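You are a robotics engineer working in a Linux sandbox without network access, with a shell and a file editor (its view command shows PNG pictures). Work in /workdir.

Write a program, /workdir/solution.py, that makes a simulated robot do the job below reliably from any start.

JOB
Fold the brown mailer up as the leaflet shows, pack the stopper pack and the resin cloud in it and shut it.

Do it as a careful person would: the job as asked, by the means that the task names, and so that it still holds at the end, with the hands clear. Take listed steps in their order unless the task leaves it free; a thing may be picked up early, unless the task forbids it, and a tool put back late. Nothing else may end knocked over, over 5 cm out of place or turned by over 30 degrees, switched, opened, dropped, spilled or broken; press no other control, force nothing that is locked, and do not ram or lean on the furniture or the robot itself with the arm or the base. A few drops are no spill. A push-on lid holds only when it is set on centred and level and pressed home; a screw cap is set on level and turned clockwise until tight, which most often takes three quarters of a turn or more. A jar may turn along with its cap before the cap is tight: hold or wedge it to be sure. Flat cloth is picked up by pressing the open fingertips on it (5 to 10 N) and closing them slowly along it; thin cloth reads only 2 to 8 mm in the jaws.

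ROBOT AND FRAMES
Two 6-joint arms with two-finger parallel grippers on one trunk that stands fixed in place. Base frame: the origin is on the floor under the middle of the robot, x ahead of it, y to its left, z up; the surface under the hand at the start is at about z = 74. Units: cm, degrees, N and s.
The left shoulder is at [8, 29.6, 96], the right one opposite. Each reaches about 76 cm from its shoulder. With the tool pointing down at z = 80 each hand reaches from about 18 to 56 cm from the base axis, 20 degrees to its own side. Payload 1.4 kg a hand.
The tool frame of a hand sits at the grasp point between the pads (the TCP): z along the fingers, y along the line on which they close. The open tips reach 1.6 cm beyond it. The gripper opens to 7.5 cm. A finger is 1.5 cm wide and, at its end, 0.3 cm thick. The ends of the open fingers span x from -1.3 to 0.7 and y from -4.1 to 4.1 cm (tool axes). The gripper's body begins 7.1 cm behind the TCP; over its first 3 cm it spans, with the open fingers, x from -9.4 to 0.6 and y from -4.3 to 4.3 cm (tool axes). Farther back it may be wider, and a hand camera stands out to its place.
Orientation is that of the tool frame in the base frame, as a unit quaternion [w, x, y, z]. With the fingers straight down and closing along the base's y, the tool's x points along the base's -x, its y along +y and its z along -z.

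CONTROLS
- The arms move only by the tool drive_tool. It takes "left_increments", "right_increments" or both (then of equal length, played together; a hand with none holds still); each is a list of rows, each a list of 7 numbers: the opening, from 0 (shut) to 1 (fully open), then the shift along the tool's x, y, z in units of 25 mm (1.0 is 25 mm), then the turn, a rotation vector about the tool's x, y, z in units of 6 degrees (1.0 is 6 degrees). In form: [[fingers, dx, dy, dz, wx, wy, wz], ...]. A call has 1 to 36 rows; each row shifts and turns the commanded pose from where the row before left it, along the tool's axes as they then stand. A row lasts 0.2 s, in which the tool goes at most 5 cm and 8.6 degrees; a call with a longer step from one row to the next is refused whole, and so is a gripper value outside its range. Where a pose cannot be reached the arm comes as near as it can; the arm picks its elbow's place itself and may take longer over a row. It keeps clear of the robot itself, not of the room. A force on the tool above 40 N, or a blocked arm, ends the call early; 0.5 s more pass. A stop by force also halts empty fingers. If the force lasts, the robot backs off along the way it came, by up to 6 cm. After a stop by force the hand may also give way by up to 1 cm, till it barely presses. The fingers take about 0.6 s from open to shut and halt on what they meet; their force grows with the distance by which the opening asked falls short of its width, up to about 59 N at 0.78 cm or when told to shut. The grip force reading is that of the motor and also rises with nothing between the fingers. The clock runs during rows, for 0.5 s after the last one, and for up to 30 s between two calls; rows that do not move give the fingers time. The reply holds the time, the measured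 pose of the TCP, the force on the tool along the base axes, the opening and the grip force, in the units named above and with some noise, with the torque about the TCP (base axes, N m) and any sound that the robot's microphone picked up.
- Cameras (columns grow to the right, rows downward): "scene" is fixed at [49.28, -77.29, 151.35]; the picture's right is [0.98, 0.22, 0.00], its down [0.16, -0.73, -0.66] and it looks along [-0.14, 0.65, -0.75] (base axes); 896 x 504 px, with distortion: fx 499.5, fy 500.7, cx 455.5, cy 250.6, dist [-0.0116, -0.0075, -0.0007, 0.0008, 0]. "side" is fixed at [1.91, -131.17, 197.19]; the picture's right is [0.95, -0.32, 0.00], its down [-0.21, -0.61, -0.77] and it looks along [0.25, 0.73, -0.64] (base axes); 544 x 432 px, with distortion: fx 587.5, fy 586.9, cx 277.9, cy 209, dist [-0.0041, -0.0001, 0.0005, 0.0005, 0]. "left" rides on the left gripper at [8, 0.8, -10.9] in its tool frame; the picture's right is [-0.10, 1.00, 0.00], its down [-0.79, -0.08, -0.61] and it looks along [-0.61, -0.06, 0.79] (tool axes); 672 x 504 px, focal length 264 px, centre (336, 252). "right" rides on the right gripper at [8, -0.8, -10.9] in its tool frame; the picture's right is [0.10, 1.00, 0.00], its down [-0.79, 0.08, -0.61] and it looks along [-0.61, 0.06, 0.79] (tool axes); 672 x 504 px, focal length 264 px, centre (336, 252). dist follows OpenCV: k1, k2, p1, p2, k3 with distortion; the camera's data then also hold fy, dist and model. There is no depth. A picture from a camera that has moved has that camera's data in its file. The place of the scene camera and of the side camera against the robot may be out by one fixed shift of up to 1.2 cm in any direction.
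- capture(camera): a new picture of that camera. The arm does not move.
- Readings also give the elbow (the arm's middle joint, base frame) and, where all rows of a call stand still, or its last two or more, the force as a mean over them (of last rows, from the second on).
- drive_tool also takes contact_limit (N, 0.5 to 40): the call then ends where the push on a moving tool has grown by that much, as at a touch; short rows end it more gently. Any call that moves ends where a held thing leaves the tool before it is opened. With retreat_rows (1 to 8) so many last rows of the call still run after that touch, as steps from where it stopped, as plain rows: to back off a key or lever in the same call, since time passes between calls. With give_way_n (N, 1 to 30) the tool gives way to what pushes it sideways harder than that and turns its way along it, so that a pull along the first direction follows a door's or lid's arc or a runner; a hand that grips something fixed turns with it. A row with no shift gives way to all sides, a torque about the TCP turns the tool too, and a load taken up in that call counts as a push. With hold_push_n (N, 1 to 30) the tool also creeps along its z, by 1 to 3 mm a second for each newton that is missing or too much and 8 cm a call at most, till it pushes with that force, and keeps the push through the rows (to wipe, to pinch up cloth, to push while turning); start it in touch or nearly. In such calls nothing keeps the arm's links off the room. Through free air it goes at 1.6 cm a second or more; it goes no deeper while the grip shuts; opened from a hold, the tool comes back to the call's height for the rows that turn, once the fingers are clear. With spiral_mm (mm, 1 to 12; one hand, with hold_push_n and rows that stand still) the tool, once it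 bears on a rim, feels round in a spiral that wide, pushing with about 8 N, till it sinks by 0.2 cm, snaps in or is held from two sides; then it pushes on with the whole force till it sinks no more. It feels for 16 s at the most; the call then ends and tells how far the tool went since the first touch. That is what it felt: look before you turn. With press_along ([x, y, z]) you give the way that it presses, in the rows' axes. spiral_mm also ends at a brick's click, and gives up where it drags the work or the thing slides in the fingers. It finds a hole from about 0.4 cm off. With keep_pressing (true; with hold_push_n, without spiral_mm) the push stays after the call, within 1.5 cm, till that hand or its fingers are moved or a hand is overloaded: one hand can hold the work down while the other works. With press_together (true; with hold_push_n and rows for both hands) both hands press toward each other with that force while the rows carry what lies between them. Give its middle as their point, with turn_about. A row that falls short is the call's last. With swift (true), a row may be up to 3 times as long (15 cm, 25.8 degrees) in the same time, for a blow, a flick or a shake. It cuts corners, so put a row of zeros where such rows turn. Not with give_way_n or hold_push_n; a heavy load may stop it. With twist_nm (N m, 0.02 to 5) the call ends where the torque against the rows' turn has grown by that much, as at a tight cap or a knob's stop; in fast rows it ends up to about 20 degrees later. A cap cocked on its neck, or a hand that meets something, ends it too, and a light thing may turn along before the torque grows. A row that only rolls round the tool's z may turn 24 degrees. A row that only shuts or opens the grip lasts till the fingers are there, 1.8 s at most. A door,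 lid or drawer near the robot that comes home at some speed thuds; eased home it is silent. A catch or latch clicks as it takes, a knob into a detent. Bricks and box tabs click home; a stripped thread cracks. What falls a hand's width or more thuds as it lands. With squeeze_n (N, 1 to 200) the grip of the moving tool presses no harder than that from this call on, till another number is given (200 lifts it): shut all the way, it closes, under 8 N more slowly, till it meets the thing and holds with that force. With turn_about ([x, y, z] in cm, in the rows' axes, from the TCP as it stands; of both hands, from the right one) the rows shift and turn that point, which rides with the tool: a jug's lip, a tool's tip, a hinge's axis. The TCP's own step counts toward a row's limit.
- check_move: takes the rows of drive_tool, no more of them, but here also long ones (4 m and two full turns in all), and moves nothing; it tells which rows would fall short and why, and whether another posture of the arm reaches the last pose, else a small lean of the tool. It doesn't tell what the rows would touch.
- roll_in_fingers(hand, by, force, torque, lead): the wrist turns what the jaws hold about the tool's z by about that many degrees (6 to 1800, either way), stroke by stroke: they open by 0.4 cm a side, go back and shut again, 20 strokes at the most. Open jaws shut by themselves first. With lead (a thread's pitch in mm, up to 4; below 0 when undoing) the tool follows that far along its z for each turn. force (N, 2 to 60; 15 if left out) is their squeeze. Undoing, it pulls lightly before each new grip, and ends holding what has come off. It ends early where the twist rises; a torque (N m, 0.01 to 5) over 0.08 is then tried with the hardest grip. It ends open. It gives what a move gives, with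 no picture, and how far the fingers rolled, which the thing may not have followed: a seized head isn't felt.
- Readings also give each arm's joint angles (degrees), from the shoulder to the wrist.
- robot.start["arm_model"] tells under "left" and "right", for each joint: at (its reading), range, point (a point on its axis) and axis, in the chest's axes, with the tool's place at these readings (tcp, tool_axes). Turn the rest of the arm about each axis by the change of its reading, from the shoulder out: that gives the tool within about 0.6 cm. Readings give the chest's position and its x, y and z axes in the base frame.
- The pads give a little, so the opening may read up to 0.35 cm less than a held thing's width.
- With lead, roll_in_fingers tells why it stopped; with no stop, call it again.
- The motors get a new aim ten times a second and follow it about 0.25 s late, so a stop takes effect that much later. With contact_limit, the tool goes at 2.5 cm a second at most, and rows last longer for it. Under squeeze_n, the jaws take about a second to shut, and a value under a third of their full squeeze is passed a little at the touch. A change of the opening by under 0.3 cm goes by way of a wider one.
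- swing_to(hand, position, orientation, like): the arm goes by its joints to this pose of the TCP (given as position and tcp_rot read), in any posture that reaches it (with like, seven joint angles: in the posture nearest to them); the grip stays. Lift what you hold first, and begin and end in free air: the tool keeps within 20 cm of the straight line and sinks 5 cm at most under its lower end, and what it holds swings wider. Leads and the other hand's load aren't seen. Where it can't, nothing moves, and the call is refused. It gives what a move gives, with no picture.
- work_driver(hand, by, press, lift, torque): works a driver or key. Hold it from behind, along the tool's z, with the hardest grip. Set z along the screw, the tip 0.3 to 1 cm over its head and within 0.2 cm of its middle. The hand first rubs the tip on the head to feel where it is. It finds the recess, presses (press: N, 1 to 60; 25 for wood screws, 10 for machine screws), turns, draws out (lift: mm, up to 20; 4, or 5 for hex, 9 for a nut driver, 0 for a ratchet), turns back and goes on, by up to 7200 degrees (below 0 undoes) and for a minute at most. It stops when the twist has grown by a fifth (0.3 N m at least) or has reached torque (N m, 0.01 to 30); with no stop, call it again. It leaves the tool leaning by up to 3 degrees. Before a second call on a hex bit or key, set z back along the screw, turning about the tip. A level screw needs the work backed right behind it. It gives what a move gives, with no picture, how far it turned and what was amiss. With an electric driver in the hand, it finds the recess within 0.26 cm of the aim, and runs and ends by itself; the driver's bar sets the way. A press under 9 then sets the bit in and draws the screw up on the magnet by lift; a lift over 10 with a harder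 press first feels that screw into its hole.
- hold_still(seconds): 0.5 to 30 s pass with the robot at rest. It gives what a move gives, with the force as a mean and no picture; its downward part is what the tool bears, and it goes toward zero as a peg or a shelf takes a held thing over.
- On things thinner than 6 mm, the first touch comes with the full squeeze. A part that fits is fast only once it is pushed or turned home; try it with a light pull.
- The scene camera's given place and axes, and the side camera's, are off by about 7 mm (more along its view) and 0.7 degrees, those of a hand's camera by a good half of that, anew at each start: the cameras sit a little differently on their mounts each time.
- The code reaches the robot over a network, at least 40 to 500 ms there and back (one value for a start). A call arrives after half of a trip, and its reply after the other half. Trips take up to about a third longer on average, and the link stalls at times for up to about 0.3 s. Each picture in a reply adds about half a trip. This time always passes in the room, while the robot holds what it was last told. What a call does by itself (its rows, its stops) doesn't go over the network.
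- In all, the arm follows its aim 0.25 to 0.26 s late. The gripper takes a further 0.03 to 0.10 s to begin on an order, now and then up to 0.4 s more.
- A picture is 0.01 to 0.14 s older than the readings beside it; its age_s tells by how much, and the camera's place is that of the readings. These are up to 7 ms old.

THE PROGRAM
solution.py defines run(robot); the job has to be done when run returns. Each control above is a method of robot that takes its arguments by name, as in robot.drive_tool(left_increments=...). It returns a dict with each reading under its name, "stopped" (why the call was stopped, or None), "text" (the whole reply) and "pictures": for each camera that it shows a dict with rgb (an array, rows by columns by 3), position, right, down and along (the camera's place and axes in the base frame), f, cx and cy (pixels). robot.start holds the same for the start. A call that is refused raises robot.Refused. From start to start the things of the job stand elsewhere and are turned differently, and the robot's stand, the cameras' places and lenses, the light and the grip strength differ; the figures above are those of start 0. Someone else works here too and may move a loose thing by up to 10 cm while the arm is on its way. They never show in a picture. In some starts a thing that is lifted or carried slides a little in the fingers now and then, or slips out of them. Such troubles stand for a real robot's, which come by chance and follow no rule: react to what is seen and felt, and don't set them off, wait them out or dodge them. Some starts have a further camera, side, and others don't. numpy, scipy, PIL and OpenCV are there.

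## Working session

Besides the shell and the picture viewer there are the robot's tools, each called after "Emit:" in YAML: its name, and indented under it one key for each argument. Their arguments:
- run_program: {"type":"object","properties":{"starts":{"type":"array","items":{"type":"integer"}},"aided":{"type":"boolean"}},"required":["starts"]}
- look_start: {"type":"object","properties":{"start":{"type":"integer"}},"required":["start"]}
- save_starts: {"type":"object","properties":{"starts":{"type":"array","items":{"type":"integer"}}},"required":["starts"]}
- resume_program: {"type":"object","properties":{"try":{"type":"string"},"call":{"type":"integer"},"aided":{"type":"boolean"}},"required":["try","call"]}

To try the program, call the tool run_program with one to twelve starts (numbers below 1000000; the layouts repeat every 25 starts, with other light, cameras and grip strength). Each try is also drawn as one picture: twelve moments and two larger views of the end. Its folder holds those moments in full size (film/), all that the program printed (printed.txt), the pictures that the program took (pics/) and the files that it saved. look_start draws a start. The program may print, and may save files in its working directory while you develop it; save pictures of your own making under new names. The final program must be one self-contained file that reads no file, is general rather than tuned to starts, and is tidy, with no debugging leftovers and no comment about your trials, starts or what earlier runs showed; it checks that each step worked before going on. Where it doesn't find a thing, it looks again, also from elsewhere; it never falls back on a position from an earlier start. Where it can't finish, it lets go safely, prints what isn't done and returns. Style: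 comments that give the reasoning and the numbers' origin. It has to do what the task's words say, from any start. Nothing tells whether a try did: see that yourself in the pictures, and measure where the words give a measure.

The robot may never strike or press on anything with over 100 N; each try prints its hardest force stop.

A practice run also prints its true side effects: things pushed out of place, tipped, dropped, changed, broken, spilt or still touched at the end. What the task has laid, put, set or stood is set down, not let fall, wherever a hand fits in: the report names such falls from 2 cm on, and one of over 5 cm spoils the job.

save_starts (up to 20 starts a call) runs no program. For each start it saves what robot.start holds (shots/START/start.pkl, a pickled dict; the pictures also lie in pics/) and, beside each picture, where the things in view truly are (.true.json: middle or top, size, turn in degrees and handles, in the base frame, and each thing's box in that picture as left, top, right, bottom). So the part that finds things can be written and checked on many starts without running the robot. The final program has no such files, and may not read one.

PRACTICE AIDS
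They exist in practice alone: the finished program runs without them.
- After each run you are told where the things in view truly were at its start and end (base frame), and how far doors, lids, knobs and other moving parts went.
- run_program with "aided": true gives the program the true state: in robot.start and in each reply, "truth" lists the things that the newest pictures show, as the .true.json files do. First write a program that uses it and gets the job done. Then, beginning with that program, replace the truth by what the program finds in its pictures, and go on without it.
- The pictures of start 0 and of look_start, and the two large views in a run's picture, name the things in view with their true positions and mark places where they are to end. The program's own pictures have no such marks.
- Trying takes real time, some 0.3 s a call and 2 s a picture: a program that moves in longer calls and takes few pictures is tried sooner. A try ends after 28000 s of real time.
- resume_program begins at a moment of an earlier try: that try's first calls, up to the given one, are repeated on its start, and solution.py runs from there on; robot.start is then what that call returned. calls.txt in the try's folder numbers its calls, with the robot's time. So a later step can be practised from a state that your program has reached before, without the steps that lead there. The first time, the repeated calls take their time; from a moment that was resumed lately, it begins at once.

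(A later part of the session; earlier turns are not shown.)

```bash
cd /workdir && ls && wc -l src/* exp/* && cat src/a_base.py src/f_rig.py
```

```text
__pycache__
clr.py
dev.py
dry
exp
last
lg
log.txt
mk
mont
pics
runs
shots
show
sim
solution.py
src
start0
t.py
t2.py
v
  148 src/a_base.py
   28 src/b_cam.py
  125 src/c_model.py
  203 src/d_fit.py
  112 src/e_state.py
  128 src/f_rig.py
  284 src/g_fold.py
   75 exp/dbg.py
    4 exp/e1.py
    3 exp/e2.py
   16 exp/e3.py
   66 exp/lib0.py
 1192 total
import re

import numpy as np
import cv2
from scipy.optimize import least_squares
from scipy.spatial.transform import Rotation

HANDS = ("left", "right")
UP = np.array([0.0, 0.0, 1.0])


def vec(*a):
    return np.array(a, float)


def unit(v):
    v = np.asarray(v, float)
    return v / np.linalg.norm(v)


def rot(axis, deg):
    """Rotation matrix about an axis."""
    return cv2.Rodrigues(unit(axis) * np.radians(deg))[0]


def rotvec(R):
    """Rotation vector of a matrix, in degrees."""
    return np.degrees(Rotation.from_matrix(R).as_rotvec())


def from_rotvec(w):
    return cv2.Rodrigues(np.radians(np.asarray(w, float)))[0]


def rx(a):
    return rot((1, 0, 0), a)


def ry(a):
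    return rot((0, 1, 0), a)


def rz(a):
    return rot((0, 0, 1), a)


def pose(p=(0, 0, 0), R=None):
    T = np.eye(4)
    T[:3, 3] = p
    if R is not None:
        T[:3, :3] = R
    return T


def inv(T):
    R = T[:3, :3].T
    return pose(-R @ T[:3, 3], R)


def apply(T, pts):
    return np.asarray(pts, float) @ T[:3, :3].T + T[:3, 3]


def between(A, B, s):
    """The pose a share s of the way from A to B."""
    w = rotvec(A[:3, :3].T @ B[:3, :3])
    return pose(A[:3, 3] + s * (B[:3, 3] - A[:3, 3]), A[:3, :3] @ from_rotvec(s * w))


def wrap(a):
    return (a + 180.0) % 360.0 - 180.0


def sind(a):
    return np.sin(np.radians(a))


def cosd(a):
    return np.cos(np.radians(a))


def atan2d(y, x):
    return np.degrees(np.arctan2(y, x))


# Link lengths and joint ranges as robot.start["arm_model"] gives them.
ARM_BASE = {"left": vec(6, 30, 96), "right": vec(6, -30, 96)}
UPPER_ARM, FOREARM, FOREARM_BEND = 26.4, np.hypot(24.5, 6.0), atan2d(6.0, 24.5)
WRIST_LINK = 7.4
WRIST_IN_TOOL = vec(-4.4, 0, -16.63)
TOOL_AT_ZERO = np.array([[0, 0, 1], [0, 1, 0], [-1, 0, 0]], float)
JOINT_LOW = vec(-148, -88, -88, -88, -88, -118)
JOINT_HIGH = vec(148, 118, 85, 88, 88, 118)


def joints_for(hand, T):
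    """Elbow-up joint angles for a tool pose, and the least room (degrees) to any limit."""
    w = apply(T, WRIST_IN_TOOL) - ARM_BASE[hand]
    a1 = atan2d(w[1], w[0])
    M = rz(-a1) @ T[:3, :3] @ TOOL_AT_ZERO.T
    pitch = atan2d(-M[2, 0], M[0, 0])
    a5 = np.degrees(np.arcsin(np.clip(M[1, 0], -1, 1)))
    a6 = atan2d(-M[1, 2], M[1, 1])
    r = np.hypot(w[0], w[1]) - 2.0 - WRIST_LINK * cosd(pitch)
    z = w[2] + WRIST_LINK * sind(pitch)
    d = np.hypot(r, z)
    c = (d * d - UPPER_ARM ** 2 - FOREARM ** 2) / (2 * UPPER_ARM * FOREARM)
    bend = np.degrees(np.arccos(np.clip(c, -1, 1)))
    a2 = 90 - atan2d(z, r) - atan2d(FOREARM * sind(bend), UPPER_ARM + FOREARM * cosd(bend))
    a3 = bend - 90 + FOREARM_BEND
    q = vec(a1, a2, a3, pitch - a2 - a3, a5, a6)
    room = min((q - JOINT_LOW).min(), (JOINT_HIGH - q).min(), 6.0 * (UPPER_ARM + FOREARM - d))
    return q, room


def tool_pose(reply, hand):
    w, x, y, z = reply[hand + "_tcp_rot"]
    return pose(reply[hand + "_position"], Rotation.from_quat([x, y, z, w]).as_matrix())


def arm_chain(hand, q):
    """Tool pose for joint angles, with a point on each joint's axis and that axis."""
    R1 = rz(q[0])
    R2 = R1 @ ry(q[1])
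    R3 = R2 @ ry(q[2])
    R4 = R3 @ ry(q[3])
    R5 = R4 @ rz(q[4])
    R = R5 @ rx(q[5]) @ TOOL_AT_ZERO
    shoulder = ARM_BASE[hand] + 2.0 * R1[:, 0]
    elbow = shoulder + UPPER_ARM * R2[:, 2]
    pitch = elbow + R3 @ (24.5, 0, 6.0)
    wrist = pitch + WRIST_LINK * R4[:, 0]
    points = np.array([ARM_BASE[hand], shoulder, elbow, pitch, wrist, wrist])
    axes = np.array([UP, R1[:, 1], R1[:, 1], R1[:, 1], R4[:, 2], R5[:, 0]])
    return pose(wrist - R @ WRIST_IN_TOOL, R), points, axes


JOINT_STIFFNESS = vec(250, 280, 250, 35, 14, 11)  # N m per radian, from force readings against lag


def pushing(hand, T, force, point):
    """The pose to command so that the soft arm, held at T, exerts a force with a point of its tool."""
    _, points, axes = arm_chain(hand, joints_for(hand, T)[0])
    p = apply(T, point)
    J = np.cross(axes, p - points)
    bend = J @ force / 100 / JOINT_STIFFNESS
    R = from_rotvec(np.degrees(bend @ axes)) @ T[:3, :3]
    return pose(p + bend @ J - R @ point, R)


class Failed(Exception):
    """A step could not be done."""


FULL_GAP = 7.5
TIP = vec(0, 0, 1.6)


def facing(z, x):
    """Tool orientation with the fingers along z and the camera's side toward x."""
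    z = unit(z)
    x = unit(np.asarray(x, float) - z * np.dot(x, z))
    return np.array([x, np.cross(z, x), z]).T


def lean(azimuth, tilt):
    """The direction that is tilted from straight down toward an azimuth."""
    return vec(sind(tilt) * cosd(azimuth), sind(tilt) * sind(azimuth), -cosd(tilt))


def tip_at(p, R, point=TIP):
    """Tool pose that puts a point of the tool (by default the middle of the tips) at p."""
    return pose(np.asarray(p, float) - R @ np.asarray(point, float), R)


class Rig:
    """The robot with its errors taken out: poses given to it and got from it are true ones."""

    def __init__(self, robot):
        self.robot = robot
        self.reply = robot.start
        self.est = Estimate()
        self.command = {h: tool_pose(self.reply, h) for h in HANDS}
        self.gap = {h: min(self.reply[h + "_finger_gap"], FULL_GAP) for h in HANDS}
        self.shifts = {h: [] for h in HANDS}

    def where(self, hand):
        return self.est.true_pose(hand, tool_pose(self.reply, hand))

    def aim(self, hand):
        return self.est.true_pose(hand, self.command[hand])

    def force(self, hand):
        return np.array(self.reply[hand + "_force"], float)

    def move(self, paths, step=2.5, turn=7.0, settle=0, **options):
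        """Lead hands through waypoints, each a pose or (pose, gap), step cm a row at most.

        The n-th waypoints of both hands are reached together. Returns False if the robot stopped."""
        paths = {h: p if isinstance(p, list) else [p] for h, p in paths.items()}
        rows = {h: [(self.command[h], self.gap[h])] for h in paths}
        for i in range(max(map(len, paths.values()))):
            legs, n = {}, 1
            for h, path in paths.items():
                A, a = B, b = rows[h][-1]
                if i < len(path):
                    B, b = path[i] if isinstance(path[i], tuple) else (path[i], a)
                    B = A if B is None else self.est.read_pose(h, B)
                legs[h] = (A, a, B, b)
                d = pose_change(A, B)
                n = max(n, np.linalg.norm(d[:3]) / step, np.linalg.norm(d[3:]) / turn, abs(b - a) / (2 * step))
            n = int(np.ceil(n - 1e-6))
            for h, (A, a, B, b) in legs.items():
                rows[h] += [(between(A, B, k / n), a + (b - a) * k / n) for k in range(1, n + 1)]
        rows = {h: r[1:] + r[-1:] * settle for h, r in rows.items()}
        trace_plan(self, rows)  # DEBUG
        for first in range(0, len(next(iter(rows.values()))), 36):
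            calls = {}
            for h in rows:
                calls[h + "_increments"] = []
                for T, gap in rows[h][first:first + 36]:
                    D = inv(self.command[h]) @ T
                    self.command[h], self.gap[h] = T, gap
                    row = (np.clip(gap / FULL_GAP, 0, 1), *D[:3, 3] / 2.5, *rotvec(D[:3, :3]) / 6)
                    calls[h + "_increments"].append([float(v) for v in row])
            self.reply = self.robot.drive_tool(**calls, **options)
            trace_move(self, rows)  # DEBUG
            if self.reply["stopped"] or "out of reach" in self.reply["text"]:
                # The robot then takes up its command from where the hand has got to.
                last = re.search(r"row (\d+)", self.reply["text"])
                for h in rows:
                    if last:
                        self.command[h], self.gap[h] = rows[h][first + int(last[1]) - 1]
                    if h + " hand" in self.reply["text"]:
                        self.command[h] = tool_pose(self.reply, h)
                return False
        return True

    def swing(self, hand, T):
        """Go to a pose in free air by the joints, which also makes the command known again."""
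        read = self.est.read_pose(hand, T)
        x, y, z, w = Rotation.from_matrix(read[:3, :3]).as_quat().tolist()
        self.reply = self.robot.swing_to(hand=hand, position=read[:3, 3].tolist(), orientation=[w, x, y, z])
        self.command[hand] = read
        trace_move(self, [hand])  # DEBUG

    def picture(self, camera):
        """A new picture with the camera's best known pose, and the pose that the robot gave."""
        pic = Picture(self.robot.capture(camera=camera)["pictures"][camera])
        if camera not in HANDS:
            read, pic.T = pic.T, nudged(pic.T, self.est.x[self.est.at[camera]])
            return pic, read
        gap = self.reply[camera + "_finger_gap"]
        if gap > 7 and len(self.shifts[camera]) < 7:
            shift = mount_shift(pic, camera, gap)
            if shift is not None:
                self.shifts[camera].append(shift)
                self.est.mount[camera] = pose(np.median(self.shifts[camera], 0)) @ CAMERA_MOUNT[camera]
        pic.T = self.where(camera) @ self.est.mount[camera]
        return pic, tool_pose(self.reply, camera)

    def view(self, camera, pic):
        """The picture with the places blanked out where the arms are."""
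        pieces = []
        ball = np.vstack([np.eye(3), -np.eye(3), block((-1, 1), (-1, 1), (-1, 1)) / 3 ** 0.5]) * 1.1
        for h in HANDS:
            T = self.where(h)
            margin = 0.1 if h == camera else 0.4
            pieces += [(apply(T, P), margin) for P in gripper_pieces(self.reply[h + "_finger_gap"])]
            if h != camera:
                pieces += [(np.vstack([a + r * ball, b + r * ball]), 0.3) for a, b, r in arm_capsules(h, T)]
        return View(pic, pieces)

    def look(self, camera, **options):
        pic, read = self.picture(camera)
        return self.est.see(camera, self.view(camera, pic), read, **options)
```

```bash
cd /workdir && cat src/g_fold.py
```

```text
SIDE = {"left": -1, "right": 1}
OTHER = {"left": "right", "right": "left"}
LETTER = {"left": "L", "right": "R"}
CORNER = vec(0.5, 0, 1.6)  # the corner of the tips that is lowest when the tool leans over its camera


def turned(name, angles):
    return panel_poses(angles)[name]


class Folder:
    """The folds. Each is laid out for the right hand in the box frame and mirrored for the left."""

    def __init__(self, rig):
        self.rig, self.est = rig, rig.est

    def put(self, hand, T, force=None, point=TIP):
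        """Base-frame pose for a right-handed pose in the box frame, pushing with a force if given."""
        s = SIDE[hand]
        B = self.est.box() @ np.diag((s, 1, 1, 1))
        T = B @ T @ np.diag((1, s, 1, 1))
        return T if force is None else pushing(hand, T, B[:3, :3] @ force, vec(*point) * (1, s, 1))

    def room(self, hand, T):
        T = self.est.read_pose(hand, T)
        return min(joints_for(hand, T)[1], 4 * self_clearance({hand: T}))

    def fingertip(self, hand, p, press=0):
        """A pose, as upright as the reach allows, with the shut tips at p (base frame)."""
        way = atan2d(*(p - ARM_BASE[hand])[1::-1])
        for tilt in range(10, 51, 2):
            T = tip_at(p, facing(lean(way, tilt), lean(way + 180, 90)), CORNER)
            if self.room(hand, T) > 15:
                break
        return pushing(hand, T, -press * UP, CORNER)

    def slide(self, goal):
        rig = self.rig
        for _ in range(6):
            B = self.est.box()
            turn = rotvec(goal[:3, :3] @ B[:3, :3].T)[2]
            shift = goal[:3, 3] - B[:3, 3]
            if abs(turn) < 4 and np.linalg.norm(shift) < 1.8:
                return
            turn = np.clip(turn, -50, 50)

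            def at(h, s, z=0.2, press=0):
                arm = rz((s - 0.5) * turn + 15) @ vec(0, -9.3 * SIDE[h], 0)
                return self.fingertip(h, B[:3, 3] + s * shift + arm + z * UP, press)

            rig.move({h: [(at(h, 0, 6), 0), at(h, 0, 1.2)] for h in HANDS}, 4)
            rig.move({h: [at(h, 0), at(h, 0, press=9)] for h in HANDS}, 0.4)
            rig.move({h: [at(h, s, press=9) for s in np.linspace(0, 1, 7)] for h in HANDS}, 1.2)
            rig.move({h: [at(h, 1, 2), (at(h, 1, 10), FULL_GAP)] for h in HANDS}, 2)
            self.est.assume_box(pose(goal[:3, 3], rz(turn) @ B[:3, :3]), 1.2, 6)
            for h in HANDS:
                rig.look(h)
            tell()

    def prise(self, hand, wall, u, width, squeeze=16, press=14, hold=None):
        """Lift the front or back wall off the table."""
        rig, way, a0 = self.rig, PANELS[wall][2][1], max(self.est.angles()[wall], 0)
        R = facing(-UP, (1, 0, 0))
        gap = min(FULL_GAP, width * cosd(a0) + 1.4)
        inner = 5.15 + width * cosd(a0) + 0.5 - gap

        def at(a, gap, z=0.25, press=0, both=False, out=0):
            point = TIP + (0, way * gap / 2, 0)
            G.pt[hand] = point * (1, SIDE[hand], 1)  # DEBUG
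            T = tip_at((u + out, way * inner, z - 0.3 * sind(max(a, 0))), rx(way * a) @ R, point)
            return self.put(hand, T, (0, 0, -press), TIP if both else point)

        level = -3.5
        by = max(a for a in range(20, 56, 2) if self.room(hand, at(a, gap - 0.6, press=20)) > 3)
        rig.move({hand: (at(level, gap, 6), gap)}, 4, squeeze_n=200)
        rig.look(hand)
        rig.move({hand: at(level, gap, 1.2 + width * sind(a0))})
        rig.look(hand)
        rig.move({hand: [at(level, gap), at(level, gap, press=press, both=True)]}, 0.3)
        rig.move({hand: [(at(level, gap - 0.5, press=press, both=True), 5.0)]}, settle=5, squeeze_n=squeeze)
        rig.picture(hand); tell((by, rig.reply[hand + "_grip_force"]))
        if hold:
            hold()
        rig.move({hand: [at(a, gap - 0.6, press=21) for a in np.linspace(0, by, 8)]}, 2, 8, squeeze_n=8)
        rig.picture(hand); tell(rig.reply[hand + "_grip_force"])
        rig.reply = rig.robot.hold_still(seconds=5)
        rig.picture(hand); tell(rig.reply[hand + "_grip_force"])
        a = 0.56 * (by - 10)
        rig.move({hand: [at(a, gap - 0.6, press=15), (at(a, gap - 0.2, press=15), gap - 0.2), None, None,
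                         at(a, gap - 0.2, 0.6), at(a, gap - 0.2, 2, out=3)]}, 0.6, 4)
        self.est.assume(wall, a, 6); self.est.assume_box(self.est.box(), .4, 2)
        self.est.assume(wall + "_ear" + LETTER[hand], 5 * (way > 0), 5); self.est.assume("lid", -2, 2)
        rig.move({hand: self.put(hand, tip_at((u + 3, 6 * way, 8), facing(lean(170, 15), (1, 0, 0))))}, squeeze_n=200)
        rig.look(hand, tries=[{wall: b} for b in np.arange(2, a + 8, 7)]); tell()
        G.pt = {}  # DEBUG

    def press_floor(self, hand, u, v, R, force=22):
        T = tip_at((u, v, 0.2), R, CORNER)
        G.pt[hand] = CORNER  # DEBUG
        self.rig.move({hand: [(self.put(hand, pose(8 * UP) @ T), 0), self.put(hand, pose(1.2 * UP) @ T)]}, 4)
        self.rig.move({hand: [self.put(hand, T), self.put(hand, T, -force * UP, CORNER)]}, 0.4)

    def back_wall(self, hand):
        rig, holder, ear = self.rig, OTHER[hand], "back_ear" + LETTER[hand]

        def at(a, out=0):
            bent = np.interp(a, (30, 60, 90, 138), (27, 8, 0, -11))
            T = tip_at((10.9 + out, 8.8 + 0.4 * out, 0.15), facing((-cosd(33), -sind(33), 0), (0, -1, 0)))
            return self.put(hand, turned("back_earR", {"back": a, "back_earR": bent}) @ T)

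        a0 = self.est.angles()["back"]
        rig.move({hand: [(at(a0, 5), 4.5), at(a0, 4)]})
        rig.look(hand); tell()
        rig.move({hand: at(a0)}, 0.7)
        rig.picture(hand); tell()
        rig.move({hand: (None, 0)}, squeeze_n=200)
        rig.picture(hand); tell()
        for a in (95, 120, max(a for a in range(120, 142) if self.room(hand, at(a)) > 2)):
            rig.move({hand: [at(b) for b in np.linspace(a0, a, 5)]}, 1, 5); a0 = a
            rig.picture("scene"); tell()
        rig.robot.hold_still(seconds=18)
        rig.move({hand: [at(b) for b in np.linspace(135, 80, 6)]}, 1)
        rig.move({hand: [(None, 3), at(80, 5)]}, 1.5)
        self.est.assume("back", 80, 5)
        rig.picture("scene"); tell()

    def wall_grip(self, a=90, tilt=20, back=0, gap=0):
        T = tip_at((5.5, -5.15 + gap / 2, 4.3 + back), facing(lean(180, tilt), (1, 0, 0)))
        return turned("front", {"front": a - 90}) @ T

    def hold_side(self, hand):
        self.press_floor(hand, 19, -3, facing(lean(150, 30), (1, 0, 0)), 12)

    def front_wall(self, hand):
        rig, holder = self.rig, OTHER[hand]

        def scoop(a, gap, back=0, under=0):
            def edge(a):
                return 6.25 * vec(0, -cosd(a), sind(a))
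            T = pose(edge(a) - edge(45) + (0, -under, 0)) @ self.wall_grip(45, 20, back, gap - 0.3)
            return self.put(hand, T), gap

        rig.move({hand: [(self.put(hand, tip_at((9, -11, 6), rx(25) @ facing(lean(180, 20), (1, 0, 0)))), 3)]}, 4)
        self.est.assume_box(self.est.box(), .4, 2); rig.look(hand); tell()
        a0 = self.est.angles()["front"]
        rig.move({hand: [scoop(a0, 3, 3, 0.5), scoop(a0, 3, 0, 0.5)]}, 1)
        rig.picture(hand); tell()
        rig.move({hand: [scoop(a0, 1.4), scoop(45, 0.4), (None, 0)]}, 0.5)
        rig.picture(hand); tell()
        rig.move({holder: pose(3 * UP) @ rig.where(holder)})
        rig.move({hand: [self.put(hand, self.wall_grip(a)) for a in np.linspace(45, 90, 5)]}, 1)
        rig.picture("scene"); tell()
        self.carry(hand, pose((42, 14, 74), rz(-55)))
        rig.move({hand: [self.put(hand, self.wall_grip(a)) for a in np.linspace(90, 143, 7)]}, 1, 5)
        rig.picture("scene"); tell()
        rig.robot.hold_still(seconds=18)
        rig.move({hand: [self.put(hand, self.wall_grip(a)) for a in np.linspace(143, 90, 7)]}, 1)
        self.carry(hand, pose((43, 11, 74), rz(-64)))
        self.hold_side(holder)
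        rig.move({hand: [self.put(hand, self.wall_grip(84)), (None, 3), self.put(hand, self.wall_grip(84, back=6))]}, 1.5)
        self.est.assume("front", 84, 4)
        rig.move({hand: self.put(hand, tip_at((17, 2, 10), facing(lean(180, 35), (1, 0, 0))))})
        rig.look(hand); tell()

    def take_front(self, hand):
        rig = self.rig
        a = self.est.angles()["front"]
        rig.move({hand: (self.put(hand, pose((3, 0, 0)) @ self.wall_grip(a, 33, 5)), 3.5)}, 4)
        rig.look(hand); tell()
        a = self.est.angles()["front"]
        rig.move({hand: [self.put(hand, self.wall_grip(a, 33)), (None, 0), self.put(hand, self.wall_grip(90, 33))]}, 1)
        self.est.assume("front", 90, 3)


    def carry(self, hand, goal, tilt=20):
        B = self.est.box()
        T = inv(B) @ self.put(hand, self.wall_grip(90, tilt))
        self.rig.move({hand: [between(B, goal, s) @ T for s in np.linspace(0, 1, 5)]}, 2, 5)
        self.est.assume_box(goal, 0.5, 3)

    def ear(self, hand, wall):
        rig, way, a0 = self.rig, PANELS[wall][2][1], self.est.angles()[wall]

        def at(a, r=3.3, z=1.3 if way > 0 else 3.0, tilt=49, forward=None, lift=0):
            forward = np.interp(a, (70, 110), (5, 14)) * (way > 0) if forward is None else forward
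            p = apply(turned(wall + "_earR", {wall: a0, wall + "_earR": a}), (8.5 + r, way * (5.0 + z), -0.45))
            return self.put(hand, tip_at(p + lift * UP, rx(forward) @ facing(lean(180, tilt), (1, 0, 0))))

        if way > 0:
            first = dict(z=3.6, tilt=59, forward=14)
            rig.move({hand: [(at(20, 9, **first, lift=1), 0), at(-10, 6.5, **first)]}, 3)
            rig.move({hand: at(-15, 3.9, **first)}, 0.7); rig.picture(hand); tell()
            for A in ((0, 15, 30), (50, 70)):
                rig.move({hand: [at(a, 3.8, **first, lift=a / 150) for a in A]}, 0.7); rig.picture("scene"); tell()
            rig.move({hand: [at(40, 4, **first), at(18, 4.2, **first), at(22, 3.8, forward=12)]}, 1); rig.picture(hand); tell()
            a = 25
        else:
            rig.move({hand: [(at(10, 8, lift=1), 0), at(-12, 7), at(-20)]}, 3)
            a = -20
        for b in (70, 120, 155):
            rig.move({hand: [at(c) for c in np.linspace(a, b, 5)]}, 0.7); a = b
            rig.picture("scene"); rig.picture(hand); tell()
        rig.move({hand: [at(c) for c in np.linspace(a, 70, 5)] + [at(60, 7, lift=1)]}, 1.2)
        self.est.assume(wall + "_ear" + LETTER[hand], 80, 8)
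        rig.picture("scene"); rig.picture(hand); tell()

    def side_wall(self, hand):
        rig, holder = self.rig, OTHER[hand]
        upright = facing(lean(90, 28), (0, -1, 0))

        def way(a):
            return vec(cosd(a), 0, sind(a))

        def at(outer, top, inner, tilt=45, gap=0, slack=0, shift=(0, 0, 0)):
            total = outer + top + inner
            foot = vec(8.84, 0.5, 0.15)
            crease = foot + 6.3 * way(outer) + 0.67 * way(outer + top)
            p = crease + 6.2 * way(total) - 2.0 * way(max(total, 57)) + 0.3 * way(max(total, 57) - 90)
            if gap is None:
                wall = foot + np.outer(np.linspace(0, 6.4, 65), way(outer)) + 0.15 * way(outer - 90) - p
                gap = (wall @ way(-tilt))[wall @ way(270 - tilt) < 0].max() + slack
            point = TIP + (0, -gap / 2 * np.sign(upright[0, 1]), 0)
            G.pt[hand] = point * (1, SIDE[hand], 1)  # DEBUG
            return self.put(hand, tip_at(p + shift, ry(tilt) @ upright, point)), gap

        grip = self.wall_grip(90, 33)
        pivot = pose((8.84, 0, 0))
        rig.move({hand: [at(8, 0, 0, shift=(-2, -1, 7)), at(9, 0, 0, shift=(4.5, 0, 1.5))]}, 3)
        rig.move({holder: self.put(holder, pivot @ pose(R=ry(7)) @ inv(pivot) @ grip)}, 1, 3)
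        rig.move({hand: [at(9, 0, 0, shift=(3, 0, 0.5)), at(9, 0, 0, shift=(0, 0, 0.5))]}, 0.7)
        rig.move({hand: at(8, 7, 7), holder: self.put(holder, grip)}, 0.5, 3)
        for path in ([at(20, 30, 10)], [at(23, 55, 11), at(25, 78, 12), at(25, 78, 12, gap=6.5)],
                     [at(35, 88, 12, gap=6.5), at(48, 92, 15, gap=6.5)],
                     [at(48, 92, 15, 45, None), at(68, 90, 12, 38, None), at(90, 88, 12, 22, None)],
                     [at(90, 90, 28, 14, None), at(90, 90, 45, 7, None)],
                     [at(90, 90, 60, 2, None), at(90, 90, 75, 0, None)], [at(90, 90, 90, 0, None)]):
            rig.move({hand: path}, 0.8)
            rig.picture("scene"); tell()
        rig.move({hand: (None, 0)}, settle=4, squeeze_n=15)
        rig.picture(hand); tell()
        rig.move({hand: [(None, 3), pose(7 * UP) @ at(90, 90, 90, 0, None)[0]]}, 1.5, squeeze_n=200)
        rig.picture("scene"); rig.picture(hand); tell()
        G.pt = {}  # DEBUG

    def roll_wall(self, hand):
        rig, holder = self.rig, OTHER[hand]
        upright = facing(lean(90, 28), (0, -1, 0))
        foot = vec(8.84, 0.5, 0.15)

        def way(a):
            return vec(cosd(a), 0, sind(a))

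        def at(outer, tilt=45, gap=FULL_GAP, deep=1.8, shift=(0, 0, 0)):
            """The outer finger lies against the wall, its tip deep below the fold."""
            p = foot + 6.4 * way(outer) + 0.15 * way(outer - 90) - deep * way(max(outer, 90 - tilt))
            point = TIP + (0, gap / 2 * np.sign(upright[0, 1]), 0)
            G.pt[hand] = point * (1, SIDE[hand], 1)  # DEBUG
            return self.put(hand, tip_at(p + shift, ry(tilt) @ upright, point), 2 * way(outer + 90), point), gap

        def rolled(total, tilt):
            reach = 0.45 * way(180) + 4.4 * way(total) + 0.15 * way(total - 90)
            deep = reach @ way(270 - tilt) / cosd(tilt)
            return at(90, tilt, -(reach + deep * UP) @ way(-tilt), deep)

        grip = self.wall_grip(90, 33)
        pivot = pose((8.84, 0, 0))
        rig.move({hand: [at(25, shift=(1, 0, 7)), at(22, shift=(3, 0, 3))]}, 3)
        rig.move({holder: self.put(holder, pivot @ pose(R=ry(5)) @ inv(pivot) @ grip)}, 1, 3)
        rig.move({hand: [at(22, shift=(2, 0, 0.5)), at(22)]}, 0.7)
        rig.picture(hand); tell()
        rig.move({hand: at(30), holder: self.put(holder, grip)}, 0.5, 3)
        for path in ([at(45), at(60)], [at(75), at(90)], [rolled(175, 35), rolled(190, 22)], [rolled(205, 12), rolled(225, 4)],
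                     [rolled(240, 0), rolled(255, 0)]):
            rig.move({hand: path}, 0.8)
            rig.picture(hand); tell()
        rig.move({hand: [(at(90, 0, 0.95, 4.4)[0], 0.95)]}, 0.3)
        rig.picture(hand); tell()
        rig.move({hand: (None, 0)}, settle=4, squeeze_n=20)
        rig.picture(hand); tell()
        rig.move({hand: [(None, 3), at(90, 0, 0.95, -3)[0]]}, 1.5, squeeze_n=200)
        rig.picture("scene"); rig.picture(hand); tell()
        G.pt = {}  # DEBUG
```

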